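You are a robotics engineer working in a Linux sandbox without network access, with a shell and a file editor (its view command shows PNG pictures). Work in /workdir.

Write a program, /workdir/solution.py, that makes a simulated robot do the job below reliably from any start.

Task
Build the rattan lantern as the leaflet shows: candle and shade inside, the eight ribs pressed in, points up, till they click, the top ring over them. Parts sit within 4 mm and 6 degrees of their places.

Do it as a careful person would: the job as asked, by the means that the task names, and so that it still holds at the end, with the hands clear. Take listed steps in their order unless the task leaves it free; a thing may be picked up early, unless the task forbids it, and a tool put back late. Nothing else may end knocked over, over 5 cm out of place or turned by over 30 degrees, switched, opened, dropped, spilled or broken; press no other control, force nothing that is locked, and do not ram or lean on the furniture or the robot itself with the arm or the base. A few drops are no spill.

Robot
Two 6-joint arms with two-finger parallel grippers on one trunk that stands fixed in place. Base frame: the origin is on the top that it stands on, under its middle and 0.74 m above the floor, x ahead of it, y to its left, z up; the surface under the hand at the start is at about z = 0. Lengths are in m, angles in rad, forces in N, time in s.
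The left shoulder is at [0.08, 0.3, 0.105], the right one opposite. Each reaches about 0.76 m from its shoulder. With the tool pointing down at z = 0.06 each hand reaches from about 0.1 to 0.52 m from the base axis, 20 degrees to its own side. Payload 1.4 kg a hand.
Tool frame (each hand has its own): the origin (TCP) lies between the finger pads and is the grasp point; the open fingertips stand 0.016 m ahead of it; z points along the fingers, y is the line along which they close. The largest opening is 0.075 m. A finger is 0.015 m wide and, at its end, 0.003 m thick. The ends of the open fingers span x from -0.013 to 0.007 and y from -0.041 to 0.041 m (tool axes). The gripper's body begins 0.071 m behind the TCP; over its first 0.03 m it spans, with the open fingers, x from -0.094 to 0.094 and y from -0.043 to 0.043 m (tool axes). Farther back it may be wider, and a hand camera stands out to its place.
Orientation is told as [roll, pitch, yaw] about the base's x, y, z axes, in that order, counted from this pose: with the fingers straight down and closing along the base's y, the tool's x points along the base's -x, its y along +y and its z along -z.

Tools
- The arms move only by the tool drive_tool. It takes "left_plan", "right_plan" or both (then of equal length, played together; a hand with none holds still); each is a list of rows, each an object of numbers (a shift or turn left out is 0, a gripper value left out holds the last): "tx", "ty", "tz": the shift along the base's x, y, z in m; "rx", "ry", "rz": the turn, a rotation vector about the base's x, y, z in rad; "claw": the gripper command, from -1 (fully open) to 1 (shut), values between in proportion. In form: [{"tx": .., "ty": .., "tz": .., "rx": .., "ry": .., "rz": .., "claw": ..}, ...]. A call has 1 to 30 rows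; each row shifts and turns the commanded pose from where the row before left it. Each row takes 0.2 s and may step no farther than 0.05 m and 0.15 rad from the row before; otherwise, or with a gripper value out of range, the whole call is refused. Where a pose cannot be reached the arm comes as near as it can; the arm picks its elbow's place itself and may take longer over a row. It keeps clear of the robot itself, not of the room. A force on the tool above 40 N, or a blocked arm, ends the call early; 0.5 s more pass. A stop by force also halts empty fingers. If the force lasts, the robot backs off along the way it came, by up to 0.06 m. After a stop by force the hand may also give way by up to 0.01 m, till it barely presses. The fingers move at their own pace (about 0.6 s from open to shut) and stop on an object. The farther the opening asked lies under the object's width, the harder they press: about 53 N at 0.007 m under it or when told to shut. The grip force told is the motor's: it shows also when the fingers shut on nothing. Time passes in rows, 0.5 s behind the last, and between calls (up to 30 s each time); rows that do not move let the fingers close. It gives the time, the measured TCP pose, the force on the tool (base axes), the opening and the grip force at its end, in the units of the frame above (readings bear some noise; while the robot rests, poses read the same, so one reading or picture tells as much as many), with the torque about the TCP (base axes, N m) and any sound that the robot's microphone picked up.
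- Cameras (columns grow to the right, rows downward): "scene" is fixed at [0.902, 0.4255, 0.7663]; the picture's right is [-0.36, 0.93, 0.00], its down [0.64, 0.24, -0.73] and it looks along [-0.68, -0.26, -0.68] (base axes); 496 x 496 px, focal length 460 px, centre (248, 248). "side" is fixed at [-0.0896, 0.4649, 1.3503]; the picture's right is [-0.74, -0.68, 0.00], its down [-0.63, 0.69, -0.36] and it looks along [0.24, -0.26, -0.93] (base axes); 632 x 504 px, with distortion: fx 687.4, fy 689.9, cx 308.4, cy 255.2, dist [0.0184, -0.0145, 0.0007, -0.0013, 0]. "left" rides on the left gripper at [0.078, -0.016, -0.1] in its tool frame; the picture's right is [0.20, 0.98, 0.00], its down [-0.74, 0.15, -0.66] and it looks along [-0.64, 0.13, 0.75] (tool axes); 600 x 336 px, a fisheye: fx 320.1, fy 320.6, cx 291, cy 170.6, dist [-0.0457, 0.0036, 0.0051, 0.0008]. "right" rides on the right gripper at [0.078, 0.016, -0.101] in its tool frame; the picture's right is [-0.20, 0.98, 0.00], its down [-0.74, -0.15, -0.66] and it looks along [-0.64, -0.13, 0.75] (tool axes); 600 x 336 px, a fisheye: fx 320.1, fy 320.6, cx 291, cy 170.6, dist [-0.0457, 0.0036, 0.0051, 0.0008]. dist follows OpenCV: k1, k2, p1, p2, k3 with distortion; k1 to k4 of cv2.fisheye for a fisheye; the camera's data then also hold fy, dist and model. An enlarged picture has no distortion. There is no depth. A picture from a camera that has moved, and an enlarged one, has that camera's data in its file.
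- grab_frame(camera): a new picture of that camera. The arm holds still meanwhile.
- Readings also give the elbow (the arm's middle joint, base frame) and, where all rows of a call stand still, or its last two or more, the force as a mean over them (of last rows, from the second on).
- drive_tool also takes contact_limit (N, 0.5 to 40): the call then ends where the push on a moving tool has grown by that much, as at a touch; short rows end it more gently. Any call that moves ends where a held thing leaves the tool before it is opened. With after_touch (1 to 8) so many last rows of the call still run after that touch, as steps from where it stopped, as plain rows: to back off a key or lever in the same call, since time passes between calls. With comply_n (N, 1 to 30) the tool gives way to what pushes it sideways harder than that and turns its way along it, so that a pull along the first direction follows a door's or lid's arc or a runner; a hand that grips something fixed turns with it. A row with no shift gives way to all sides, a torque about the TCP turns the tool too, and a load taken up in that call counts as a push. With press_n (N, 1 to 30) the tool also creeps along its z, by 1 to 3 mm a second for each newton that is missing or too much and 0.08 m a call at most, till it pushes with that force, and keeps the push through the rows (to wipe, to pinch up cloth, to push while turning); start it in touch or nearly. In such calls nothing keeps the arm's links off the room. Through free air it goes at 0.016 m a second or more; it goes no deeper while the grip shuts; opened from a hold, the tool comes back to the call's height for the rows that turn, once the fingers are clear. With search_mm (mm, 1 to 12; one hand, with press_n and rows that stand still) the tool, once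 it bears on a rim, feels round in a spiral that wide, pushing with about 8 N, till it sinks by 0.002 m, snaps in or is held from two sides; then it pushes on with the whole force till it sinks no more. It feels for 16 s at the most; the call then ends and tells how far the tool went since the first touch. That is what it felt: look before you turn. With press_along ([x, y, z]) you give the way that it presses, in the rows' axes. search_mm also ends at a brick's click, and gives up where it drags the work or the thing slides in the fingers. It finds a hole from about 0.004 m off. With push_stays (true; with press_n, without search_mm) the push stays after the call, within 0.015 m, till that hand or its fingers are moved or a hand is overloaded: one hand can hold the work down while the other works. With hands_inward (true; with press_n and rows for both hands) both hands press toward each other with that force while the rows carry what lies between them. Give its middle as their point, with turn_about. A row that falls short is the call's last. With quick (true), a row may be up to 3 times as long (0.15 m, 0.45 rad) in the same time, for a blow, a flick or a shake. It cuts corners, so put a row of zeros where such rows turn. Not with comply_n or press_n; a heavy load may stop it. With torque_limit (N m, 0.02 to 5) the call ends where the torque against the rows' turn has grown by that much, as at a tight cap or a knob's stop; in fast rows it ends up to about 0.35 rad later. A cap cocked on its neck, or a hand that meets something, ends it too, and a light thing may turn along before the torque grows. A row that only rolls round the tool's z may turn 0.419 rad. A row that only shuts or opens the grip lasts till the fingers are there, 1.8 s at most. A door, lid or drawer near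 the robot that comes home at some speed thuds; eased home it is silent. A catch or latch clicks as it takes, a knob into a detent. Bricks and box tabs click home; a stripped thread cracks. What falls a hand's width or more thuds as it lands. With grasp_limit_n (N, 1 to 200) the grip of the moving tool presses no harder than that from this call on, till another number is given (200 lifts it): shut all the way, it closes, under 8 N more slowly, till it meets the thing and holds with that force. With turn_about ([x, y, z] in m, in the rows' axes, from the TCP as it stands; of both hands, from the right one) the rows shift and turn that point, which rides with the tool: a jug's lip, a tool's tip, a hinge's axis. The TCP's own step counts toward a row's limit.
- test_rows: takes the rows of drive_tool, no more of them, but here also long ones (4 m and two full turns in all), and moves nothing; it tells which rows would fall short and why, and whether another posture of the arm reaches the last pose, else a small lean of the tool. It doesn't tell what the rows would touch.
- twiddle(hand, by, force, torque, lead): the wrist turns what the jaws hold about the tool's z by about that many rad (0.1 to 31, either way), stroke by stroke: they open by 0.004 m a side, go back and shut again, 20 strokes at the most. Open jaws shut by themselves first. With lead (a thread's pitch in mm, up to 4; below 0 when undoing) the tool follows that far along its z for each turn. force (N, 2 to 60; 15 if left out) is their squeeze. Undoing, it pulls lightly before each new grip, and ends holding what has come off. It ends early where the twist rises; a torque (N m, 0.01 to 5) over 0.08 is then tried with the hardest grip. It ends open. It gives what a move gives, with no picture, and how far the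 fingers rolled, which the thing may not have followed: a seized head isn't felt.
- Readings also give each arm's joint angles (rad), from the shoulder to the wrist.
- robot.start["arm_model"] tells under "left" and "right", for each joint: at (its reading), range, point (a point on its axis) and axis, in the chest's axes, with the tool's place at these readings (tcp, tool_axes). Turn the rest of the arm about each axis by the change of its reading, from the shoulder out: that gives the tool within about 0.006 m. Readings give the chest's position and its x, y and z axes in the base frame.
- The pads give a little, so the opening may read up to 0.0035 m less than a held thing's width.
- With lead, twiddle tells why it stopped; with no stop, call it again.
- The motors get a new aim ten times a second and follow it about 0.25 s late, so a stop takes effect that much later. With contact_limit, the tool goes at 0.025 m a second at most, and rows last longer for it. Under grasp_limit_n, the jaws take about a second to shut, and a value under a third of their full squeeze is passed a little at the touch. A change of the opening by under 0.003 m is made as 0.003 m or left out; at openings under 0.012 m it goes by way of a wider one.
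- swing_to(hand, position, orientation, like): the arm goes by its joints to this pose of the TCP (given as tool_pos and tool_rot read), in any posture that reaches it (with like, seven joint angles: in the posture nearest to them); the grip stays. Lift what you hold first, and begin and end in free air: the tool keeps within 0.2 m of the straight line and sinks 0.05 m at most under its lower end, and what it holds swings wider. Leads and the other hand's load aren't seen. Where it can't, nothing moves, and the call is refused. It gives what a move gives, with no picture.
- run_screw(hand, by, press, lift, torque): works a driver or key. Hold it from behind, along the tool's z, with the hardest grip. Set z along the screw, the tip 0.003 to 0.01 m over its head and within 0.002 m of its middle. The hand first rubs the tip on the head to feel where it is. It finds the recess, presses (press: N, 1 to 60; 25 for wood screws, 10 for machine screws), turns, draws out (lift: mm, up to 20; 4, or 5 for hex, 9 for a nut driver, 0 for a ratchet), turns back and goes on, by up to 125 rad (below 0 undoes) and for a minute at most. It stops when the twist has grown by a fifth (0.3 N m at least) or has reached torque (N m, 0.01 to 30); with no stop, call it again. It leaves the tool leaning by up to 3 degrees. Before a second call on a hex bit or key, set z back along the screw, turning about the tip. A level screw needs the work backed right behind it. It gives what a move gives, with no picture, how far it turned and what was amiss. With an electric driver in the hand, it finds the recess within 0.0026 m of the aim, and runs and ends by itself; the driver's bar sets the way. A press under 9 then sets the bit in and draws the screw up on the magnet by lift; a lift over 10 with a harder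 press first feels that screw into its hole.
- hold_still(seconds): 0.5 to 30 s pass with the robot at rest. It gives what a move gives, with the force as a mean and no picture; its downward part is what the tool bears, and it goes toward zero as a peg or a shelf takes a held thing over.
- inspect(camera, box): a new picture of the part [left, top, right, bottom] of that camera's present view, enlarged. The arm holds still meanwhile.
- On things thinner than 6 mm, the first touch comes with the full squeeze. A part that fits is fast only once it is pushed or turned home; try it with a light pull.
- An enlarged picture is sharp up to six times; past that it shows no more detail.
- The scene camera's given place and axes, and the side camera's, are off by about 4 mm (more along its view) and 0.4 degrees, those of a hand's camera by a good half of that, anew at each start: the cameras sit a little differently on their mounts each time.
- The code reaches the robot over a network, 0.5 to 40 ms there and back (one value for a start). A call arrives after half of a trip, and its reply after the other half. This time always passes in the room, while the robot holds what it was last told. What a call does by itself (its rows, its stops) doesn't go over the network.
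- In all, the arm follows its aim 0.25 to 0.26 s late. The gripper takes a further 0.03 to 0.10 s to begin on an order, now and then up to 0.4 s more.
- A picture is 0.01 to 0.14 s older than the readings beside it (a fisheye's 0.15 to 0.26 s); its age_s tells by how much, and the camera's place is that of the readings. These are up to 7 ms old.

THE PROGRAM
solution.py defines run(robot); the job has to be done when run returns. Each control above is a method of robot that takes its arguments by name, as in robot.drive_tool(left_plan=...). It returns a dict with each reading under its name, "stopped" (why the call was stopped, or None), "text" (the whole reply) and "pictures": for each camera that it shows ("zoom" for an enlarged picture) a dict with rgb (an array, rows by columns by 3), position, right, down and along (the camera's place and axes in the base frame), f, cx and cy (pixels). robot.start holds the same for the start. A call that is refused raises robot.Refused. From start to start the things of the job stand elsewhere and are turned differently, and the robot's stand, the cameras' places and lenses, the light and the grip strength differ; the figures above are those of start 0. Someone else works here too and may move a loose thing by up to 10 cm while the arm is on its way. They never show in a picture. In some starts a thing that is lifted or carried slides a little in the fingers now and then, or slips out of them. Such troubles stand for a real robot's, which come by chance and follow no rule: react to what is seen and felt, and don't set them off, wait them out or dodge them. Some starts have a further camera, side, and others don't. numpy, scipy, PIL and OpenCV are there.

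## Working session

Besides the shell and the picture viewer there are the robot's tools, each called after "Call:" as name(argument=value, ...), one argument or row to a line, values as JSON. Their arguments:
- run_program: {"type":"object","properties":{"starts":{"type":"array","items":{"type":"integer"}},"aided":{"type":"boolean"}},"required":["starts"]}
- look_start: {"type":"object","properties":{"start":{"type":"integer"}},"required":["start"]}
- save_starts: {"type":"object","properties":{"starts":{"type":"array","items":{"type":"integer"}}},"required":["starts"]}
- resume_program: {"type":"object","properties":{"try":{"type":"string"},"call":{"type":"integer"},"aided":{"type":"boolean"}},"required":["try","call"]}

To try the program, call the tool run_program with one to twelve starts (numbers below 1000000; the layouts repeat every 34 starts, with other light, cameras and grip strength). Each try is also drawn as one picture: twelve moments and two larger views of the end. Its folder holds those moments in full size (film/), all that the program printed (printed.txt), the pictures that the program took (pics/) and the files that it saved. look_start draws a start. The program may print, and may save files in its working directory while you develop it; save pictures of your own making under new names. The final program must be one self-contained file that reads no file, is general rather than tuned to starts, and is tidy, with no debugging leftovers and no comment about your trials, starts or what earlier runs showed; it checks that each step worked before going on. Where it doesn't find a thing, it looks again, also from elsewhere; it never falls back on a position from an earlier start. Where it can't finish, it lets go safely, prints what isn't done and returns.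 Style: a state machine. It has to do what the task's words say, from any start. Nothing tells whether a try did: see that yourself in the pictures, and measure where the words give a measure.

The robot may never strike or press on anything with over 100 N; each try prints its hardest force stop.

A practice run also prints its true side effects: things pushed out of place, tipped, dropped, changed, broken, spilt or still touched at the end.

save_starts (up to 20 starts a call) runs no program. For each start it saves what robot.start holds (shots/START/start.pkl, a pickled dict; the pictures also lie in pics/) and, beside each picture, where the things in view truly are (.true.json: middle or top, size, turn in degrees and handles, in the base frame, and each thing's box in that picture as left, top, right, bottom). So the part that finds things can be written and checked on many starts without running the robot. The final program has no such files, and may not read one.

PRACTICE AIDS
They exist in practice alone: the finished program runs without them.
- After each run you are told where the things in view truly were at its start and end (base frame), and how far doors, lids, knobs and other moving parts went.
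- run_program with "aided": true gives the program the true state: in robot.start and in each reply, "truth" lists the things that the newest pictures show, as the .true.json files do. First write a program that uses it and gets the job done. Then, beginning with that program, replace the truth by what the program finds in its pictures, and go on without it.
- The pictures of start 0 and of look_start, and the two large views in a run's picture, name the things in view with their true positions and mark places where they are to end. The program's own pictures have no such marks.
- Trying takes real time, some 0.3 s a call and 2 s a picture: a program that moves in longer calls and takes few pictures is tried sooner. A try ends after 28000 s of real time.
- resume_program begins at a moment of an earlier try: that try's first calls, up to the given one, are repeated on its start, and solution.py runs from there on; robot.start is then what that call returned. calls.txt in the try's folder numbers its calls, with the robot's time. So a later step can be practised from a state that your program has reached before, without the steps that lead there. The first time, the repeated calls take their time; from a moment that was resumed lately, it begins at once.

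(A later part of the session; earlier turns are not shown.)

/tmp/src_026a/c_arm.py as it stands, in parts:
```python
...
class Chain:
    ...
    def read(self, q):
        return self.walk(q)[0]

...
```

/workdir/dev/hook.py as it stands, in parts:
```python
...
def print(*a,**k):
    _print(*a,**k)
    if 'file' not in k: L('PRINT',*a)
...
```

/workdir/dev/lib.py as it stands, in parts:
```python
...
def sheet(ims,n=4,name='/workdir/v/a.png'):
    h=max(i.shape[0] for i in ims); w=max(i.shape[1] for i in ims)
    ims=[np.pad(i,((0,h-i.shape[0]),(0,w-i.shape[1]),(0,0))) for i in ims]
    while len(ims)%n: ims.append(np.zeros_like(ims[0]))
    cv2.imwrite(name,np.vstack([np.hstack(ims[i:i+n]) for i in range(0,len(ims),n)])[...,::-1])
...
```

Call:
run_program(
  starts=[69,110,77,83,86,97,87,94],
)

```text
start 69: the program ran to its end; ended at 800 s after 482 calls; force stops 0; side effects: none; picture: runs/028_start69/film.png
truly, at the start (base frame, m): battery candle middle [0.138, 0.184, 0.022], turned -89.0 degrees; woven shade middle [0.244, 0.495, 0.062], turned 10.0 degrees; top ring middle [0.395, 0.345, 0.017], turned -90.0 degrees; cane rib middle [0.285, -0.04, 0.084], turned -90.0 degrees; cane rib middle [0.285, -0.095, 0.084], turned -90.0 degrees; cane rib middle [0.285, -0.15, 0.084], turned -90.0 degrees; cane rib middle [0.285, -0.205, 0.084], turned -90.0 degrees; cane rib middle [0.37, -0.04, 0.084], turned -90.0 degrees; cane rib middle [0.37, -0.095, 0.084], turned -90.0 degrees; cane rib middle [0.37, -0.15, 0.084], turned -90.0 degrees; cane rib middle [0.37, -0.205, 0.084], turned -90.0 degrees; lantern base middle [0.32, 0.15, 0.024], turned -90.0 degrees; lantern work board middle [0.34, 0.15, 0.018], turned -90.0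 degrees; leaflet middle [0.595, 0.138, 0.133], turned -90.0 degrees; teal work t-shirt middle [0.466, 0.698, 0.046], its own corners (two of the hem, then the upper outer ends) [[0.509, 0.797, 0.002], [0.49, 0.765, 0.002], [0.426, 0.795, 0.031], [0.44, 0.794, 0.004]], the middle of its top edge [0.445, 0.64, 0.079], 12% lying open
truly, at the end (base frame, m): battery candle middle [0.322, 0.149, 0.069], turned 124.0 degrees; woven shade middle [0.321, 0.148, 0.084], turned -57.0 degrees; top ring middle [0.321, 0.148, 0.144], turned -133.0 degrees; cane rib middle [0.279, 0.188, 0.092], turned -70.0 degrees; cane rib middle [0.378, 0.151, 0.092], turned -31.0 degrees; cane rib middle [0.264, 0.147, 0.092], turned -30.0 degrees; cane rib middle [0.282, 0.108, 0.092], turned -50.0 degrees; cane rib middle [0.362, 0.11, 0.092], turned -76.0 degrees; cane rib middle [0.319, 0.206, 0.092], turned -17.0 degrees; cane rib middle [0.323, 0.092, 0.092], turned -91.0 degrees; cane rib middle [0.36, 0.191, 0.092], turned -49.0 degrees; lantern base middle [0.321, 0.149, 0.024], turned -88.0 degrees; lantern work board middle [0.34, 0.15, 0.018], turned -90.0 degrees; teal work t-shirt middle [0.466, 0.698, 0.046], its own corners (two of the hem, then the upper outer ends) [[0.509, 0.797, 0.002], [0.49, 0.765, 0.002], [0.426, 0.795, 0.031], [0.44, 0.794, 0.004]], the middle of its top edge [0.445, 0.64, 0.079], 12% lying open
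The candle is laid down, to be taken anew.
All parts are in their places; 8 of 8 ribs were heard to click.
793 s, 482 calls

start 110: the program ran to its end; ended at 1025 s after 561 calls; force stops 0; side effects: none; picture: runs/028_start110/film.png
truly, at the start (base frame, m): battery candle middle [0.133, 0.441, 0.022], turned 89.0 degrees; woven shade middle [0.31, 0.485, 0.062], turned -90.0 degrees; top ring middle [0.368, 0.326, 0.017], turned 171.0 degrees; cane rib middle [0.285, -0.04, 0.084], turned -90.0 degrees; cane rib middle [0.285, -0.095, 0.084], turned -90.0 degrees; cane rib middle [0.285, -0.15, 0.084], turned -90.0 degrees; cane rib middle [0.285, -0.205, 0.084], turned -90.0 degrees; cane rib middle [0.37, -0.04, 0.084], turned -90.0 degrees; cane rib middle [0.37, -0.095, 0.084], turned -90.0 degrees; cane rib middle [0.37, -0.15, 0.084], turned -90.0 degrees; cane rib middle [0.37, -0.205, 0.084], turned -90.0 degrees; lantern base middle [0.32, 0.15, 0.024], turned -90.0 degrees; lantern work board middle [0.34, 0.15, 0.018], turned -90.0 degrees; leaflet middle [0.613, 0.094, 0.133], turned -92.0 degrees; teal work t-shirt middle [0.466, 0.698, 0.046], its own corners (two of the hem, then the upper outer ends) [[0.509, 0.797, 0.002], [0.49, 0.765, 0.002], [0.426, 0.795, 0.031], [0.44, 0.794, 0.004]], the middle of its top edge [0.445, 0.64, 0.079], 12% lying open
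truly, at the end (base frame, m): battery candle middle [0.323, 0.15, 0.069], turned -120.0 degrees; woven shade middle [0.324, 0.151, 0.084], turned -162.0 degrees; top ring middle [0.323, 0.15, 0.144], turned 135.0 degrees; cane rib middle [0.363, 0.11, 0.092], turned -71.0 degrees; cane rib middle [0.322, 0.093, 0.092], turned -110.0 degrees; cane rib middle [0.265, 0.15, 0.092], turned -31.0 degrees; cane rib middle [0.282, 0.19, 0.092], turned -76.0 degrees; cane rib middle [0.379, 0.15, 0.092], turned -37.0 degrees; cane rib middle [0.362, 0.19, 0.092], turned -72.0 degrees; cane rib middle [0.322, 0.207, 0.092], turned -14.0 degrees; cane rib middle [0.282, 0.11, 0.092], turned -57.0 degrees; lantern base middle [0.322, 0.15, 0.024], turned -90.0 degrees; lantern work board middle [0.34, 0.15, 0.018], turned -90.0 degrees; teal work t-shirt middle [0.466, 0.698, 0.046], its own corners (two of the hem, then the upper outer ends) [[0.509, 0.797, 0.002], [0.49, 0.765, 0.002], [0.426, 0.795, 0.031], [0.44, 0.794, 0.004]], the middle of its top edge [0.445, 0.64, 0.079], 12% lying open
The candle is laid down, to be taken anew.
grasp: the rib has shifted
carry: the left arm has no free way
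All parts are in their places; 8 of 8 ribs were heard to click.
928 s, 561 calls

start 77: the program ran to its end; ended at 757 s after 469 calls; force stops 0; side effects: none; picture: runs/028_start77/film.png
truly, at the start (base frame, m): battery candle middle [0.196, 0.243, 0.047], turned 158.0 degrees; woven shade middle [0.304, 0.5, 0.062], turned 165.0 degrees; top ring middle [0.395, 0.345, 0.017], turned -90.0 degrees; cane rib middle [0.285, -0.04, 0.084], turned -90.0 degrees; cane rib middle [0.285, -0.095, 0.084], turned -90.0 degrees; cane rib middle [0.285, -0.15, 0.084], turned -90.0 degrees; cane rib middle [0.285, -0.205, 0.084], turned -90.0 degrees; cane rib middle [0.37, -0.04, 0.084], turned -90.0 degrees; cane rib middle [0.37, -0.095, 0.084], turned -90.0 degrees; cane rib middle [0.37, -0.15, 0.084], turned -90.0 degrees; cane rib middle [0.37, -0.205, 0.084], turned -90.0 degrees; lantern base middle [0.32, 0.15, 0.024], turned -90.0 degrees; lantern work board middle [0.34, 0.15, 0.018], turned -90.0 degrees; leaflet middle [0.602, 0.188, 0.133], turned -90.0 degrees; teal work t-shirt middle [0.466, 0.698, 0.046], its own corners (two of the hem, then the upper outer ends) [[0.509, 0.797, 0.002], [0.49, 0.765, 0.002], [0.426, 0.795, 0.031], [0.44, 0.794, 0.004]], the middle of its top edge [0.445, 0.64, 0.079], 12% lying open
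truly, at the end (base frame, m): battery candle middle [0.322, 0.15, 0.069], turned 139.0 degrees; woven shade middle [0.322, 0.15, 0.084], turned 101.0 degrees; top ring middle [0.322, 0.149, 0.144], turned -135.0 degrees; cane rib middle [0.361, 0.109, 0.092], turned -72.0 degrees; cane rib middle [0.264, 0.15, 0.092], turned -31.0 degrees; cane rib middle [0.321, 0.092, 0.092], turned -100.0 degrees; cane rib middle [0.281, 0.109, 0.092], turned -40.0 degrees; cane rib middle [0.378, 0.149, 0.092], turned -37.0 degrees; cane rib middle [0.281, 0.19, 0.092], turned -22.0 degrees; cane rib middle [0.361, 0.19, 0.092], turned -72.0 degrees; cane rib middle [0.321, 0.206, 0.092], turned -18.0 degrees; lantern base middle [0.321, 0.149, 0.024], turned -90.0 degrees; lantern work board middle [0.34, 0.15, 0.018], turned -90.0 degrees; teal work t-shirt middle [0.466, 0.698, 0.046], its own corners (two of the hem, then the upper outer ends) [[0.509, 0.797, 0.002], [0.49, 0.765, 0.002], [0.426, 0.795, 0.031], [0.44, 0.794, 0.004]], the middle of its top edge [0.445, 0.64, 0.079], 12% lying open
All parts are in their places; 8 of 8 ribs were heard to click.
756 s, 469 calls

start 83: the program ran to its end; ended at 846 s after 478 calls; force stops 0; side effects: none; picture: runs/028_start83/film.png
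truly, at the start (base frame, m): battery candle middle [0.16, 0.252, 0.038], turned 25.0 degrees; woven shade middle [0.222, 0.476, 0.062], turned -24.0 degrees; top ring middle [0.395, 0.345, 0.017], turned -90.0 degrees; cane rib middle [0.285, -0.04, 0.084], turned -90.0 degrees; cane rib middle [0.285, -0.095, 0.084], turned -90.0 degrees; cane rib middle [0.285, -0.15, 0.084], turned -90.0 degrees; cane rib middle [0.285, -0.205, 0.084], turned -90.0 degrees; cane rib middle [0.37, -0.04, 0.084], turned -90.0 degrees; cane rib middle [0.37, -0.095, 0.084], turned -90.0 degrees; cane rib middle [0.37, -0.15, 0.084], turned -90.0 degrees; cane rib middle [0.37, -0.205, 0.084], turned -90.0 degrees; lantern base middle [0.32, 0.15, 0.024], turned -90.0 degrees; lantern work board middle [0.34, 0.15, 0.018], turned -90.0 degrees; leaflet middle [0.607, 0.093, 0.133], turned -88.0 degrees; teal work t-shirt middle [0.466, 0.698, 0.046], its own corners (two of the hem, then the upper outer ends) [[0.509, 0.797, 0.002], [0.49, 0.765, 0.002], [0.426, 0.795, 0.031], [0.44, 0.794, 0.004]], the middle of its top edge [0.445, 0.64, 0.079], 12% lying open
truly, at the end (base frame, m): battery candle middle [0.322, 0.151, 0.069], turned -25.0 degrees; woven shade middle [0.323, 0.15, 0.084], turned -134.0 degrees; top ring middle [0.322, 0.15, 0.144], turned -135.0 degrees; cane rib middle [0.378, 0.15, 0.092], turned -31.0 degrees; cane rib middle [0.361, 0.11, 0.092], turned -72.0 degrees; cane rib middle [0.264, 0.151, 0.092], turned -30.0 degrees; cane rib middle [0.321, 0.093, 0.092], turned 0.0 degrees; cane rib middle [0.361, 0.19, 0.092], turned -71.0 degrees; cane rib middle [0.321, 0.207, 0.092], turned -19.0 degrees; cane rib middle [0.28, 0.11, 0.092], turned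 -70.0 degrees; cane rib middle [0.281, 0.191, 0.092], turned -8.0 degrees; lantern base middle [0.321, 0.15, 0.024], turned -90.0 degrees; lantern work board middle [0.34, 0.15, 0.018], turned -90.0 degrees; teal work t-shirt middle [0.466, 0.698, 0.046], its own corners (two of the hem, then the upper outer ends) [[0.509, 0.797, 0.002], [0.49, 0.765, 0.002], [0.426, 0.795, 0.031], [0.44, 0.794, 0.004]], the middle of its top edge [0.445, 0.64, 0.079], 12% lying open
align: the candle in the hand is not made out
approach: the ring is not where it was seen
All parts are in their places; 8 of 8 ribs were heard to click.
808 s, 478 calls

start 86: the program ran to its end; ended at 739 s after 465 calls; force stops 0; side effects: none; picture: runs/028_start86/film.png
truly, at the start (base frame, m): battery candle middle [0.161, 0.235, 0.038], turned 81.0 degrees; woven shade middle [0.267, 0.58, 0.059], turned -143.0 degrees; top ring middle [0.395, 0.345, 0.017], turned -90.0 degrees; cane rib middle [0.285, -0.04, 0.084], turned -90.0 degrees; cane rib middle [0.285, -0.095, 0.084], turned -90.0 degrees; cane rib middle [0.285, -0.15, 0.084], turned -90.0 degrees; cane rib middle [0.285, -0.205, 0.084], turned -90.0 degrees; cane rib middle [0.37, -0.04, 0.084], turned -90.0 degrees; cane rib middle [0.37, -0.095, 0.084], turned -90.0 degrees; cane rib middle [0.37, -0.15, 0.084], turned -90.0 degrees; cane rib middle [0.37, -0.205, 0.084], turned -90.0 degrees; lantern base middle [0.32, 0.15, 0.024], turned -90.0 degrees; lantern work board middle [0.34, 0.15, 0.018], turned -90.0 degrees; leaflet middle [0.62, 0.138, 0.133], turned -94.0 degrees; teal work t-shirt middle [0.466, 0.698, 0.046], its own corners (two of the hem, then the upper outer ends) [[0.509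, 0.797, 0.002], [0.49, 0.765, 0.002], [0.426, 0.795, 0.031], [0.44, 0.794, 0.004]], the middle of its top edge [0.445, 0.64, 0.079], 12% lying open
truly, at the end (base frame, m): battery candle middle [0.322, 0.15, 0.069], turned 41.0 degrees; woven shade middle [0.323, 0.151, 0.084], turned 134.0 degrees; top ring middle [0.322, 0.15, 0.144], turned -135.0 degrees; cane rib middle [0.362, 0.11, 0.092], turned -73.0 degrees; cane rib middle [0.265, 0.15, 0.092], turned -31.0 degrees; cane rib middle [0.322, 0.093, 0.092], turned -102.0 degrees; cane rib middle [0.281, 0.11, 0.092], turned -39.0 degrees; cane rib middle [0.379, 0.15, 0.092], turned -36.0 degrees; cane rib middle [0.281, 0.191, 0.092], turned -21.0 degrees; cane rib middle [0.362, 0.191, 0.092], turned -72.0 degrees; cane rib middle [0.321, 0.207, 0.092], turned -19.0 degrees; lantern base middle [0.322, 0.15, 0.024], turned -90.0 degrees; lantern work board middle [0.34, 0.15, 0.018], turned -90.0 degrees; teal work t-shirt middle [0.466, 0.698, 0.046], its own corners (two of the hem, then the upper outer ends) [[0.509, 0.797, 0.002], [0.49, 0.765, 0.002], [0.426, 0.795, 0.031], [0.44, 0.794, 0.004]], the middle of its top edge [0.445, 0.64, 0.079], 12% lying open
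All parts are in their places; 8 of 8 ribs were heard to click.
765 s, 465 calls

start 97: the program ran to its end; ended at 827 s after 489 calls; force stops 0; side effects: none; picture: runs/028_start97/film.png
truly, at the start (base frame, m): battery candle middle [0.165, 0.227, 0.042], turned -140.0 degrees; woven shade middle [0.207, 0.362, 0.062], turned -121.0 degrees; top ring middle [0.394, 0.29, 0.017], turned -178.0 degrees; cane rib middle [0.285, -0.14, 0.084], turned -90.0 degrees; cane rib middle [0.285, -0.195, 0.084], turned -90.0 degrees; cane rib middle [0.279, -0.257, 0.083], turned -34.0 degrees; cane rib middle [0.292, -0.312, 0.083], turned -103.0 degrees; cane rib middle [0.37, -0.14, 0.084], turned -90.0 degrees; cane rib middle [0.37, -0.195, 0.084], turned -90.0 degrees; cane rib middle [0.37, -0.25, 0.084], turned -90.0 degrees; cane rib middle [0.37, -0.305, 0.084], turned -90.0 degrees; lantern base middle [0.32, 0.05, 0.024], turned -90.0 degrees; teal work t-shirt middle [0.466, 0.598, 0.046], its own corners (two of the hem, then the upper outer ends) [[0.509, 0.697, 0.002], [0.49, 0.665, 0.002], [0.426, 0.695, 0.031], [0.44, 0.694, 0.004]], the middle of its top edge [0.445, 0.54, 0.079], 12% lying open; lantern work board middle [0.34, 0.05, 0.018], turned -90.0 degrees; leaflet middle [0.603, -0.007, 0.133], turned -92.0 degrees
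truly, at the end (base frame, m): battery candle middle [0.323, 0.05, 0.069], turned 149.0 degrees; woven shade middle [0.324, 0.05, 0.084], turned 146.0 degrees; top ring middle [0.323, 0.049, 0.144], turned 135.0 degrees; cane rib middle [0.322, -0.007, 0.092], turned -120.0 degrees; cane rib middle [0.282, 0.09, 0.092], turned -60.0 degrees; cane rib middle [0.362, 0.009, 0.092], turned -5.0 degrees; cane rib middle [0.282, 0.009, 0.092], turned -24.0 degrees; cane rib middle [0.379, 0.05, 0.092], turned -38.0 degrees; cane rib middle [0.322, 0.107, 0.092], turned -29.0 degrees; cane rib middle [0.265, 0.05, 0.092], turned -99.0 degrees; cane rib middle [0.363, 0.09, 0.092], turned -40.0 degrees; teal work t-shirt middle [0.466, 0.598, 0.046], its own corners (two of the hem, then the upper outer ends) [[0.509, 0.697, 0.002], [0.49, 0.665, 0.002], [0.426, 0.695, 0.031], [0.44, 0.694, 0.004]], the middle of its top edge [0.445, 0.54, 0.079], 12% lying open; lantern base middle [0.322, 0.05, 0.024], turned -90.0 degrees
All parts are in their places; 8 of 8 ribs were heard to click.
769 s, 489 calls

start 87: the program ran to its end; ended at 736 s after 454 calls; force stops 0; side effects: none; picture: runs/028_start87/film.png
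truly, at the start (base frame, m): battery candle middle [0.238, 0.347, 0.047], turned -76.0 degrees; woven shade middle [0.244, 0.466, 0.062], turned 71.0 degrees; top ring middle [0.395, 0.295, 0.017], turned -90.0 degrees; cane rib middle [0.285, -0.09, 0.084], turned -90.0 degrees; cane rib middle [0.285, -0.145, 0.084], turned -90.0 degrees; cane rib middle [0.285, -0.2, 0.084], turned -90.0 degrees; cane rib middle [0.281, -0.261, 0.084], turned -87.0 degrees; cane rib middle [0.37, -0.09, 0.084], turned -90.0 degrees; cane rib middle [0.37, -0.145, 0.084], turned -90.0 degrees; cane rib middle [0.37, -0.2, 0.084], turned -90.0 degrees; cane rib middle [0.37, -0.255, 0.084], turned -90.0 degrees; lantern base middle [0.32, 0.1, 0.024], turned -90.0 degrees; lantern work board middle [0.34, 0.1, 0.018], turned -90.0 degrees; leaflet middle [0.604, 0.084, 0.133], turned -92.0 degrees; teal work t-shirt middle [0.466, 0.648, 0.046], its own corners (two of the hem, then the upper outer ends) [[0.509, 0.747, 0.002], [0.49, 0.715, 0.002], [0.426, 0.745, 0.031], [0.44, 0.744, 0.004]], the middle of its top edge [0.445, 0.59, 0.079], 12% lying open; small brown carton left bottom flap middle [0.145, 0.335, -0.212], turned to 0.0 degrees (shut 90.0, open 0.0)
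truly, at the end (base frame, m): battery candle middle [0.322, 0.1, 0.069], turned -166.0 degrees; woven shade middle [0.323, 0.099, 0.084], turned -22.0 degrees; top ring middle [0.322, 0.1, 0.144], turned -135.0 degrees; cane rib middle [0.281, 0.14, 0.092], turned -71.0 degrees; cane rib middle [0.378, 0.099, 0.092], turned -30.0 degrees; cane rib middle [0.321, 0.042, 0.092], turned -76.0 degrees; cane rib middle [0.281, 0.059, 0.092], turned -27.0 degrees; cane rib middle [0.361, 0.059, 0.092], turned -77.0 degrees; cane rib middle [0.361, 0.14, 0.092], turned -72.0 degrees; cane rib middle [0.321, 0.156, 0.092], turned -19.0 degrees; cane rib middle [0.264, 0.099, 0.092], turned -89.0 degrees; teal work t-shirt middle [0.466, 0.648, 0.046], its own corners (two of the hem, then the upper outer ends) [[0.509, 0.747, 0.002], [0.49, 0.715, 0.002], [0.426, 0.745, 0.031], [0.44, 0.744, 0.004]], the middle of its top edge [0.445, 0.59, 0.079], 12% lying open; lantern base middle [0.321, 0.099, 0.024], turned -90.0 degrees
truly, parts that move: small brown carton left bottom flap turns from 90 (shut) to 0 (open) degrees: 0 at the start, 0 to 0 on the way, 0 at the end; small brown carton back bottom flap turns from 90 (shut) to 0 (open) degrees: 0 at the start, 0 to 0 on the way, 0 at the end; small brown carton right bottom flap turns from 90 (shut) to 0 (open) degrees: -0 at the start, -0 to -0 on the way, -0 at the end; small brown carton front bottom flap turns from 90 (shut) to 0 (open) degrees: 0 at the start, 0 to 0 on the way, 0 at the end
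All parts are in their places; 8 of 8 ribs were heard to click.
733 s, 454 calls

start 94: the program ran to its end; ended at 777 s after 453 calls; force stops 0; side effects: none; picture: runs/028_start94/film.png
truly, at the start (base frame, m): battery candle middle [0.201, 0.37, 0.047], turned -73.0 degrees; woven shade middle [0.201, 0.554, 0.062], turned -142.0 degrees; top ring middle [0.335, 0.319, 0.017], turned -179.0 degrees; cane rib middle [0.235, -0.04, 0.084], turned -90.0 degrees; cane rib middle [0.235, -0.095, 0.084], turned -90.0 degrees; cane rib middle [0.235, -0.15, 0.084], turned -90.0 degrees; cane rib middle [0.235, -0.205, 0.084], turned -90.0 degrees; cane rib middle [0.32, -0.04, 0.084], turned -90.0 degrees; cane rib middle [0.32, -0.095, 0.084], turned -90.0 degrees; cane rib middle [0.32, -0.15, 0.084], turned -90.0 degrees; cane rib middle [0.32, -0.205, 0.084], turned -90.0 degrees; lantern base middle [0.27, 0.15, 0.024], turned -90.0 degrees; lantern work board middle [0.29, 0.15, 0.018], turned -90.0 degrees; leaflet middle [0.587, 0.127, 0.133], turned -90.0 degrees; teal work t-shirt middle [0.416, 0.698, 0.046], its own corners (two of the hem, then the upper outer ends) [[0.459, 0.797, 0.002], [0.44, 0.765, 0.002], [0.376, 0.795, 0.031], [0.39, 0.794, 0.004]], the middle of its top edge [0.395, 0.64, 0.079], 12% lying open
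truly, at the end (base frame, m): battery candle middle [0.272, 0.149, 0.069], turned -173.0 degrees; woven shade middle [0.271, 0.15, 0.084], turned 110.0 degrees; top ring middle [0.271, 0.15, 0.144], turned 136.0 degrees; cane rib middle [0.231, 0.19, 0.092], turned -63.0 degrees; cane rib middle [0.312, 0.11, 0.092], turned -54.0 degrees; cane rib middle [0.272, 0.093, 0.092], turned -100.0 degrees; cane rib middle [0.214, 0.149, 0.092], turned -36.0 degrees; cane rib middle [0.328, 0.15, 0.092], turned -36.0 degrees; cane rib middle [0.271, 0.207, 0.092], turned -30.0 degrees; cane rib middle [0.231, 0.109, 0.092], turned -56.0 degrees; cane rib middle [0.311, 0.19, 0.092], turned -61.0 degrees; lantern base middle [0.271, 0.15, 0.024], turned -90.0 degrees; lantern work board middle [0.29, 0.15, 0.018], turned -90.0 degrees; teal work t-shirt middle [0.416, 0.698, 0.046], its own corners (two of the hem, then the upper outer ends) [[0.459, 0.797, 0.002], [0.44, 0.765, 0.002], [0.376, 0.795, 0.031], [0.39, 0.794, 0.004]], the middle of its top edge [0.395, 0.64, 0.079], 12% lying open
All parts are in their places; 8 of 8 ribs were heard to click.
755 s, 453 calls
```

```bash
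cd /workdir && grep -h "rightness" runs/028_start{69,110}/log.txt | awk '{print $(NF-2),$NF}' | tr '\n' ';'; echo; grep -n "not made out" -B16 -A8 runs/028_start83/log.txt | cut -c1-200; grep -n "has shifted" -B22 -A3 runs/028_start110/log.txt | cut -c1-200; grep -n "no free way" -B6 -A4 runs/028_start110/log.txt | cut -c1-200; grep -n "ring is not where" -B10 -A25 runs/028_start83/log.txt | cut -c1-200
```

```text
0.48 0.56;-0.67 0.06;0.12 0.17;-0.09 0.10;-0.15 0.09;0.09 0.33;0.16 0.25;0.00 0.25;0.00 0.25;0.57 0.82;0.58 0.83;0.58 0.83;0.74 0.83;0.74 0.83;0.71 0.81;0.07 0.08;-0.01 0.02;-0.02 0.02;0.10 0.15;0.03 0.05;0.13 0.20;0.17 0.20;0.01 0.07;-0.25 0.04;0.21 0.25;0.03 0.07;-0.01 0.06;0.06 0.19;-0.19 0.06;0.31 0.37;-0.19 0.06;-0.20 0.07;0.30 0.37;-0.43 0.03;0.60 0.62;-0.05 0.20;0.22 0.25;0.14 0.25;0.58 0.83;0.55 0.80;0.55 0.80;0.19 0.25;0.77 0.83;0.76 0.83;0.63 0.69;
100-[ 225 c73] STATE carry candle left w44.2
101-[ 226 c74]    tr l True to [314.7, 149.7, 94.7] err [-0.1, -1.4, 0.0]
102-[ 231 c76]    tr r True to [227.5, 124.0, 83.5] err [-0.3, -0.2, 0.4]
103-[ 231 c76] STATE align candle left w44.2
104-[ 232 c77]    f48 shape 0.91 ri117/129 eye 1.9 4.9
105-[ 234 c78]    f49 shape 0.96 le142/148 eye 2.5 4.9
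106-[ 234 c78]    f50 candle 0.43 ri23/52 le22/54 at [311.3, 146.8, 57.5] d [-5.3, -0.5, -3.0] tilt [6.5, 0.9] sd [0.3, 0.2, 0.2, 5.1]
107-[ 235 c78]    f51 candle 0.41 ri22/55 le21/53 at [309.1, 147.7, 58.1] d [-7.6, 0.3, -2.4] tilt [6.1, -0.5] sd [0.3, 0.2, 0.2, 4.2]
108-[ 237 c79]    tr r True to [271.6, 66.4, 133.0] err [-1.2, 0.5, -0.5]
109-[ 238 c80]    f52 shape 0.87 ri148/170 eye 2.1 7.5
110-[ 239 c80]    f53 candle 0.41 ri19/51 le18/51 ri19/39 at [318.6, 147.7, 54.8] d [1.9, 0.3, -5.7] tilt [-0.4, -0.3] sd [0.3, 0.2, 0.2, 4.4]
111-[ 241 c80]    f54 candle 0.37 ri20/56 le16/52 ri18/42 at [313.6, 145.8, 54.5] d [-3.1, -1.6, -6.0] tilt [-1.2, 3.8] sd [0.2, 0.2, 0.2, 4.2]
112-[ 244 c81]    tr r True to [443.9, -0.3, 244.2] err [-0.5, -0.0, -0.5]
113-[ 245 c82]    f55 shape 0.89 ri152/172 eye 1.2 5.5
114-[ 246 c82]    f56 candle 0.41 ri20/52 le16/50 ri16/38 ri14/24 at [318.3, 147.2, 55.9] d [1.6, -0.1, -4.6] tilt [-0.1, 0.6] sd [0.2, 0.2, 0.2, 4.3]
115-[ 247 c82]    f57 candle 0.41 ri18/51 le14/51 ri20/39 ri14/28 at [318.5, 147.5, 54.6] d [1.8, 0.2, -5.9] tilt [-0.4, 0.0] sd [0.2, 0.2, 0.2, 4.3]
116:[ 247 c82] PRINT align: the candle in the hand is not made out
117-[ 247 c82] STATE recover candle left w44.2
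118-[ 247 c82] STATE carry candle left w44.2
119-[ 248 c83]    tr l True to [314.7, 149.7, 94.7] err [0.4, -1.1, 0.0]
120-[ 253 c85]    tr r True to [195.6, 84.6, 163.5] err [-1.0, -0.1, 0.6]
121-[ 253 c85] STATE align candle left w44.2
122-[ 254 c86]    f58 shape 0.89 ri133/150 eye 1.5 2.0
123-[ 255 c87]    f59 shape 0.95 le140/148 eye 2.6 3.7
124-[ 255 c87]    f60 candle 0.37 ri24/55 le16/57 at [302.0, 144.8, 52.7] d [-14.5, -3.0, -7.9] tilt [12.5, 3.2] sd [0.4, 0.2, 0.3, 4.5]
664-[ 776 c421]    tr r True to [319.8, -450.0, 280.0] err [0.5, 1.8, -1.2]
665-[ 779 c423]    tr l True to [250.1, -236.0, 207.7] err [1.6, 1.4, 0.3]
666-[ 779 c424]    f272 rib 0.94 le31/33 at [284.6, -205.4, 11.0] d [-1.5, -2.4, 0.7] tilt [-0.5, 0.2] sd [0.7, 0.5, 0.6, 3.0]
667-[ 780 c424]    f273 rib 0.97 le32/33 at [284.5, -205.4, 10.8] d [-1.5, -2.4, 0.5] tilt [-0.2, 0.1] sd [0.7, 0.5, 1.1, 3.1]
668-[ 780 c424]   refind True 3.1
669-[ 781 c426]    tr l True to [270.6, -133.6, 189.7] err [1.0, 0.6, 2.0]
670-[ 782 c427]    f274 rib 0.57 le17/18 at [287.1, -204.8, 10.7] d [2.5, 0.7, -0.3] tilt [0.1, 0.2] sd [0.9, 2.0, 0.5, 8.4]
671-[ 782 c427]    f275 rib 0.57 le17/18 at [287.2, -204.9, 10.7] d [2.6, 0.6, -0.3] tilt [0.0, 0.4] sd [2.3, 7.0, 0.9, 28.6]
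672-[ 782 c427]   refind False 3.3
673-[ 782 c427] STATE grasp rib left w32.3
674-[ 783 c428]    mv l err [1.3, 1.7, 1.0] lag [4.0, 1.8, 0.8, -4.1, 5.4, 4.3] F [0.5, 0.0, 0.0] 
675-[ 784 c429]    f276 rib 0.13 le3/19 at [287.1, -204.9, 9.5] d [0.1, -0.1, -1.2] tilt [0.1, 0.2] sd [1.5, 2.9, 0.4, 11.6]
676-[ 784 c429]    f277 rib 0.65 le22/34 at [303.7, -195.8, 8.7] d [16.7, 8.9, -2.0] tilt [0.1, 0.2] sd [1.9, 4.2, 0.4, 28.0]
677-[ 784 c429]   refind False 19.1
678-[ 784 c430]    mv l err [0.6, -0.0, 1.1] lag [5.5, 2.4, 1.7, -3.4, 7.5, 3.1] F [-0.5, -0.3, -0.1] 
679-[ 785 c431]    f278 rib 0.54 le22/42 at [305.4, -195.0, 11.2] d [1.6, 0.8, 2.5] tilt [-0.1, 0.3] sd [1.3, 3.7, 0.4, 27.4]
680-[ 785 c431]    f279 rib 0.61 le25/42 at [303.8, -189.7, 11.0] d [0.1, 6.1, 2.3] tilt [-0.2, 0.3] sd [1.7, 5.1, 0.4, 37.2]
681-[ 785 c431]   refind False 3.0
682-[ 786 c432]    mv l err [0.0, 0.9, -1.3] lag [5.5, 2.4, 1.7, -3.4, 7.5, 3.1] F [-1.1, 0.6, 0.4] 
683-[ 787 c433]    f280 rib 0.60 le18/27 at [297.6, -195.1, 15.5] d [-7.7, -0.1, 4.4] tilt [-0.1, 0.5] sd [1.3, 4.2, 0.7, 28.5]
684-[ 787 c433]    f281 rib 0.58 le22/39 at [298.1, -197.8, 12.6] d [-7.3, -2.9, 1.4] tilt [-0.1, 0.5] sd [1.5, 5.2, 0.7, 39.1]
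685-[ 787 c433]   refind False 8.8
686:[ 787 c433] PRINT grasp: the rib has shifted
687-[ 787 c433] STATE recover rib left w32.3
688-[ 788 c435]    mv l err [0.5, -0.1, 0.1] lag [6.0, 4.2, -2.5, 1.8, 7.4, 3.9] F [-2.4, 3.7, -2.0] 
689-[ 791 c437]    tr l True to [250.5, 410.0, 280.0] err [1.3, 0.7, 1.3]
781-[ 857 c497]   refind False 0.6
782-[ 858 c499]    mv l err [-0.0, 0.0, 0.0] lag [3.2, 8.5, -12.1, 7.2, 3.0, 7.4] F [-1.9, 2.8, -1.5] 
783-[ 858 c499] STATE carry rib left w10.5
784-[ 861 c499]    tr l False to [261.5, 206.1, 191.3] err [25.6, -408.0, 3.8]
785-[ 862 c500]    tr r True to [319.8, -450.0, 280.0] err [-1.4, 2.1, -1.9]
786-[ 864 c500]    tr l False to [261.5, 206.1, 191.3] err [25.6, -408.1, 4.1]
787:[ 864 c500] PRINT carry: the left arm has no free way
788-[ 864 c500] STATE recover rib left w10.5
789-[ 864 c500] STATE carry rib left w10.5
790-[ 871 c502]    tr l True to [261.5, 206.1, 191.3] err [0.4, 1.5, -0.7]
791-[ 874 c503]    tr r True to [222.6, 94.3, 180.5] err [-1.3, 0.5, -2.2]
630-[ 735 c419] STATE choose 
631-[ 736 c419]   plan c0.9 left part [389.5, 344.1, 9.1] lean 30 lift 0.12 goal [0.0, 0.0, 126.5] seat True q [18.0, -11.0, 110.0, 52.0, 84.0, -10.0]
632-[ 736 c419] STATE approach ring left w3.1
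633-[ 740 c421]    tr l True to [370.0, 479.7, 99.8] err [-1.2, 0.7, 1.8]
634-[ 740 c422]    f256 ring 0.76 le141/187 at [388.0, 340.7, 6.5] d [-1.6, -3.4, -2.6] tilt [0.8, -0.7] sd [0.4, 0.5, 0.4, 1.8]
635-[ 741 c422]    f257 ring 0.75 le139/187 at [388.0, 340.7, 6.5] d [-1.6, -3.3, -2.7] tilt [0.8, -0.7] sd [0.4, 0.5, 0.4, 1.8]
636-[ 741 c422]   refind True 4.6
637-[ 743 c424]    tr l True to [338.5, 383.0, 92.0] err [-0.2, 0.6, 0.5]
638-[ 744 c425]    f258 ring 0.08 le13/174 at [391.1, 339.5, 10.8] d [3.2, -1.2, 4.3] tilt [0.7, -0.9] sd [0.9, 0.5, 0.8, 6.0]
639-[ 744 c425]    f259 ring 0.17 le29/171 at [370.4, 358.7, 7.6] d [-17.6, 18.0, 1.1] tilt [-0.5, -1.1] sd [0.8, 0.5, 0.7, 12.4]
640:[ 744 c425] PRINT approach: the ring is not where it was seen
641-[ 744 c425] STATE recover ring left w58.3
642-[ 745 c427]    mv l err [-0.2, 1.4, 0.8] lag [6.3, -1.1, 3.1, -1.5, 6.6, 5.0] F [-0.9, 0.5, -1.1] 
643-[ 746 c428]    mv r err [-1.0, -0.8, 0.0] lag [-0.8, 14.8, -17.6, 3.7, 2.7, -0.5] F [-2.2, -1.5, -0.5] 
644-[ 747 c430]    tr l True to [250.5, 410.1, 280.0] err [0.7, 1.2, 1.1]
645-[ 749 c432]    tr r True to [250.5, -409.9, 280.0] err [-1.2, -0.9, -0.7]
646-[ 749 c432] STATE survey ring left w3.6
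647-[ 750 c433]    tr l True to [359.2, 309.4, 306.7] err [-1.8, 1.4, 1.7]
648-[ 752 c435]    tr l True to [292.8, 569.4, 250.8] err [-1.0, 1.0, 1.2]
649-[ 754 c437]    tr l True to [170.8, 203.2, 271.0] err [-0.9, 0.5, 1.7]
650-[ 755 c439]    tr l True to [250.5, 410.1, 280.0] err [-1.6, 1.3, 2.8]
651-[ 758 c440]    cand ring [(0.41, [387, 396, 4], 1), (0.3, [388, 390, 20], 6), (0.22, [107, 591, -1], 1), (0.22, [28, 471, -1], 1)]
652-[ 759 c440]    f260 ring 0.69 sc122/182 le120/187 le136/178 le127/183 at [384.9, 401.8, 8.8] d [-1.9, 6.3, 4.6] tilt [0.6, -0.3] sd [1.1, 0.5, 1.4, 5.0]
653-[ 761 c440]    f261 ring 0.67 sc121/183 le128/187 le121/178 le120/183 at [385.0, 401.8, 9.1] d [0.1, -0.0, 0.2] tilt [0.6, -0.3] sd [1.1, 0.5, 1.3, 5.0]
654-[ 762 c440]    f262 ring 0.67 sc119/182 le115/187 le136/178 le120/183 at [385.1, 401.7, 9.1] d [-2.4, 11.6, -10.7] tilt [0.6, -0.3] sd [1.1, 0.5, 1.4, 5.0]
655-[ 764 c440]    f263 ring 0.65 sc121/183 le117/187 le119/178 le119/183 at [385.1, 401.7, 9.1] d [-0.0, 0.0, -0.0] tilt [0.5, -0.3] sd [1.1, 0.5, 1.3, 5.0]
656-[ 764 c440]    f264 ring 0.08 sc17/185 le7/137 le0/0 le0/0 at [97.1, 589.1, 4.2] d [-9.4, -2.1, 5.6] tilt [-0.3, 16.2] sd [4.2, 2.1, 3.6, 12.3]
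657-[ 765 c440]    f265 ring 0.08 sc18/185 le6/137 le0/0 le0/0 at [97.0, 589.8, 4.0] d [-0.1, 0.8, -0.2] tilt [-0.8, 16.5] sd [2.9, 1.6, 2.5, 11.8]
658-[ 766 c440]    f266 ring 0.06 sc11/184 le9/128 le0/0 le0/0 at [3.0, 472.6, 4.0] d [-24.9, 1.9, 5.0] tilt [3.5, -6.2] sd [4.8, 2.1, 3.7, 33.9]
659-[ 766 c440]    f267 ring 0.07 sc17/185 le5/127 le0/0 le0/0 at [-0.0, 471.2, 7.6] d [-3.0, -1.4, 3.6] tilt [7.6, -3.9] sd [3.3, 1.4, 2.6, 26.5]
660-[ 767 c440] STATE choose 
661-[ 767 c440]   plan c1.0 left part [385.0, 401.8, 9.1] lean 30 lift 0.12 goal [0.0, 0.0, 126.5] seat True q [18.0, -11.0, 110.0, 52.0, 84.0, -10.0]
662-[ 767 c440] STATE approach ring left w3.6
663-[ 770 c441]    tr l True to [362.4, 322.7, 186.6] err [-1.3, 0.9, -0.5]
664-[ 771 c442]    f268 ring 0.95 le175/185 at [386.5, 398.1, 9.2] d [1.4, -3.7, 0.1] tilt [0.2, -0.3] sd [0.4, 0.5, 0.4, 2.3]
665-[ 771 c442]    f269 ring 0.95 le175/185 at [386.5, 398.0, 9.2] d [1.4, -3.7, 0.1] tilt [0.2, -0.4] sd [0.4, 0.5, 0.4, 2.4]
```

```bash
cd /workdir && python3 - <<'E'
import cv2,glob,numpy as np
exec(open('/workdir/dev/lib.py').read())
fs=sorted(glob.glob('runs/028_start83/f056*'))+sorted(glob.glob('runs/028_start83/f06[0-9]_candle*'))[:8]
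print(fs)
ims=[cv2.resize(cv2.imread(f),(400,400))[...,::-1] for f in fs]
sheet(ims,4)
E
sed -n 124,175p runs/028_start83/log.txt | cut -c1-170 | grep -v shape
```

```text
['runs/028_start83/f056_candle_0.jpg', 'runs/028_start83/f056_candle_1.jpg', 'runs/028_start83/f056_candle_2.jpg', 'runs/028_start83/f056_candle_3.jpg', 'runs/028_start83/f060_candle_0.jpg', 'runs/028_start83/f060_candle_1.jpg', 'runs/028_start83/f061_candle_0.jpg', 'runs/028_start83/f061_candle_1.jpg', 'runs/028_start83/f063_candle_0.jpg', 'runs/028_start83/f063_candle_1.jpg', 'runs/028_start83/f063_candle_2.jpg', 'runs/028_start83/f066_candle_0.jpg']
[ 255 c87]    f60 candle 0.37 ri24/55 le16/57 at [302.0, 144.8, 52.7] d [-14.5, -3.0, -7.9] tilt [12.5, 3.2] sd [0.4, 0.2, 0.3, 4.5]
[ 257 c87]    f61 candle 0.41 ri25/55 le21/60 at [299.2, 144.6, 54.1] d [-17.3, -3.2, -6.6] tilt [18.0, 3.3] sd [0.3, 0.2, 0.3, 3.4]
[ 262 c89]    tr r True to [255.4, 18.4, 176.2] err [-0.2, -0.4, -0.7]
[ 265 c90]    f63 candle 0.61 ri29/51 le27/53 ri22/25 at [318.5, 147.5, 60.9] d [2.0, -0.3, 0.2] tilt [-1.0, 0.3] sd [0.2, 0.2, 0.2, 3.2]
[ 265 c90]   miss rtz [0.8, -0.8, 0.1] turn 1.1
[ 266 c91]    mv l err [-1.0, 0.1, 0.2] lag [0.2, 4.1, -4.5, 2.2, 1.2, -3.1] F [0.2, 0.4, 0.2] 
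[ 269 c93]    f66 candle 0.67 ri25/26 le27/52 at [315.2, 149.1, 43.0] d [-0.1, 0.1, 0.3] tilt [0.1, 0.1] sd [0.1, 0.2, 0.2, 3.0]
[ 269 c93]   miss rtz [-0.8, -0.5, 0.2] turn 0.3
[ 270 c94]    mv l err [0.7, -0.6, 0.2] lag [0.0, 2.8, -2.1, 2.1, 1.7, -2.3] F [0.2, -0.8, -0.4] 
[ 273 c96]    f69 candle 0.65 ri23/26 le27/52 at [317.1, 148.3, 42.6] d [0.1, 0.0, -0.1] tilt [0.0, 0.1] sd [0.1, 0.2, 0.2, 3.1]
[ 273 c96]   miss rtz [0.9, -0.1, 0.2] turn 0.1
[ 274 c97]    mv l err [0.4, -0.3, -1.1] lag [0.4, 1.0, -2.7, 4.5, 2.7, -1.0] F [1.5, -0.5, -1.3] 
[ 278 c99]    f72 candle 0.47 ri17/26 le18/51 at [317.0, 148.7, 41.2] d [0.3, 0.1, -0.2] tilt [0.1, 0.0] sd [0.2, 0.2, 0.2, 3.2]
[ 278 c99]   miss rtz [0.5, -0.0, -1.1] turn 0.2
[ 278 c99] STATE insert candle left w44.2
[ 278 c100]    mv l err [0.5, -0.3, 0.3] lag [0.9, -1.7, 1.2, 1.9, 4.0, 1.2] F [0.9, -0.5, -0.6] 
[ 279 c101]    mv l err [0.2, 1.0, 3.1] lag [0.9, -1.7, 1.2, 1.9, 4.0, 1.2] F [1.8, -0.4, 8.6]  part rtz [-0.3, 0.9, 0.1]
[ 279 c101] STATE release candle left w44.2
[ 280 c103]    mv l err [-0.7, 0.8, -0.9] lag [1.4, -0.1, -3.5, 3.8, 3.6, 1.5] F [-0.6, -0.4, -0.6] 
[ 282 c105]    tr l True to [250.5, 410.1, 280.0] err [0.7, -0.9, -0.5]
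[ 282 c105] STATE check candle left w3.6
[ 285 c107]    f75 candle 0.74 sc58/74 ri50/74 at [315.6, 149.1, 31.2] d [-0.7, 0.2, 0.7] tilt [0.1, 0.1] sd [0.2, 0.2, 0.2, 3.6]
[ 285 c107] STATE choose 
[ 285 c107]   plan c0.6 left part [218.1, 473.0, 10.9] lean 30 lift 0.12 goal [-0.0, -0.0, 21.5] seat True q [38.0, -14.0, 119.0, 46.0, 87.0, -6.0]
[ 285 c107] STATE approach shade left w3.6
[ 287 c108]    tr l True to [173.0, 542.8, 172.1] err [-0.0, -1.2, 0.7]
[ 289 c109]    f76 shade 0.67 le83/123 at [215.7, 472.8, 10.3] d [-2.4, -0.2, -0.6] tilt [1.0, -1.1] sd [0.6, 0.5, 0.5, 4.1]
[ 289 c109]    f77 shade 0.70 le86/123 at [215.6, 473.1, 10.3] d [-2.5, 0.0, -0.6] tilt [1.0, -1.3] sd [0.6, 0.6, 0.5, 4.5]
[ 289 c109]   refind True 1.9
[ 292 c111]    tr l True to [236.7, 415.7, 170.9] err [0.5, -0.2, 2.4]
[ 293 c112]    f78 shade 0.63 le66/106 at [217.3, 472.9, 11.5] d [1.7, 0.1, 1.1] tilt [0.6, -0.9] sd [0.6, 0.9, 0.5, 4.6]
[ 294 c112]    f79 shade 0.63 le66/106 at [218.0, 472.8, 11.5] d [2.4, -0.1, 1.2] tilt [0.2, -0.9] sd [0.6, 1.0, 0.5, 5.4]
[ 294 c112]   refind False 1.8
[ 294 c112] STATE grasp shade left w42.5
[ 294 c113]    mv l err [-0.5, 0.2, 1.5] lag [1.2, 3.2, 1.5, -1.9, -0.5, -1.5] F [0.2, 0.0, 1.6] 
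[ 295 c114]    f80 shade 0.67 le71/107 at [217.9, 473.9, 10.4] d [0.6, 1.0, -1.1] tilt [0.5, -0.9] sd [0.5, 0.7, 0.4, 3.8]
[ 296 c114]    f81 shade 0.67 le71/107 at [218.0, 474.2, 10.4] d [0.7, 1.3, -1.1] tilt [0.4, -0.9] sd [0.5, 0.7, 0.4, 4.0]
[ 296 c114]   refind False 1.5
[ 296 c115]    mv l err [-0.7, -0.1, 0.3] lag [1.2, 3.2, 1.5, -1.9, -0.5, -1.5] F [0.2, -0.5, -0.2] 
[ 298 c116]    f82 shade 0.64 le69/109 at [217.7, 473.3, 10.7] d [-0.3, -0.6, 0.3] tilt [0.4, -1.2] sd [0.5, 0.5, 0.4, 3.6]
[ 299 c116]    f83 shade 0.59 le64/108 at [217.7, 473.3, 10.7] d [-0.2, -0.6, 0.3] tilt [0.4, -1.2] sd [0.5, 0.6, 0.4, 4.0]
[ 299 c116]   refind False 1.0
[ 301 c118]    mv l err [0.7, -0.4, -1.8] lag [-1.3, 3.4, -3.9, 2.1, -1.7, -4.0] F [-1.6, 0.1, -1.7] 
```

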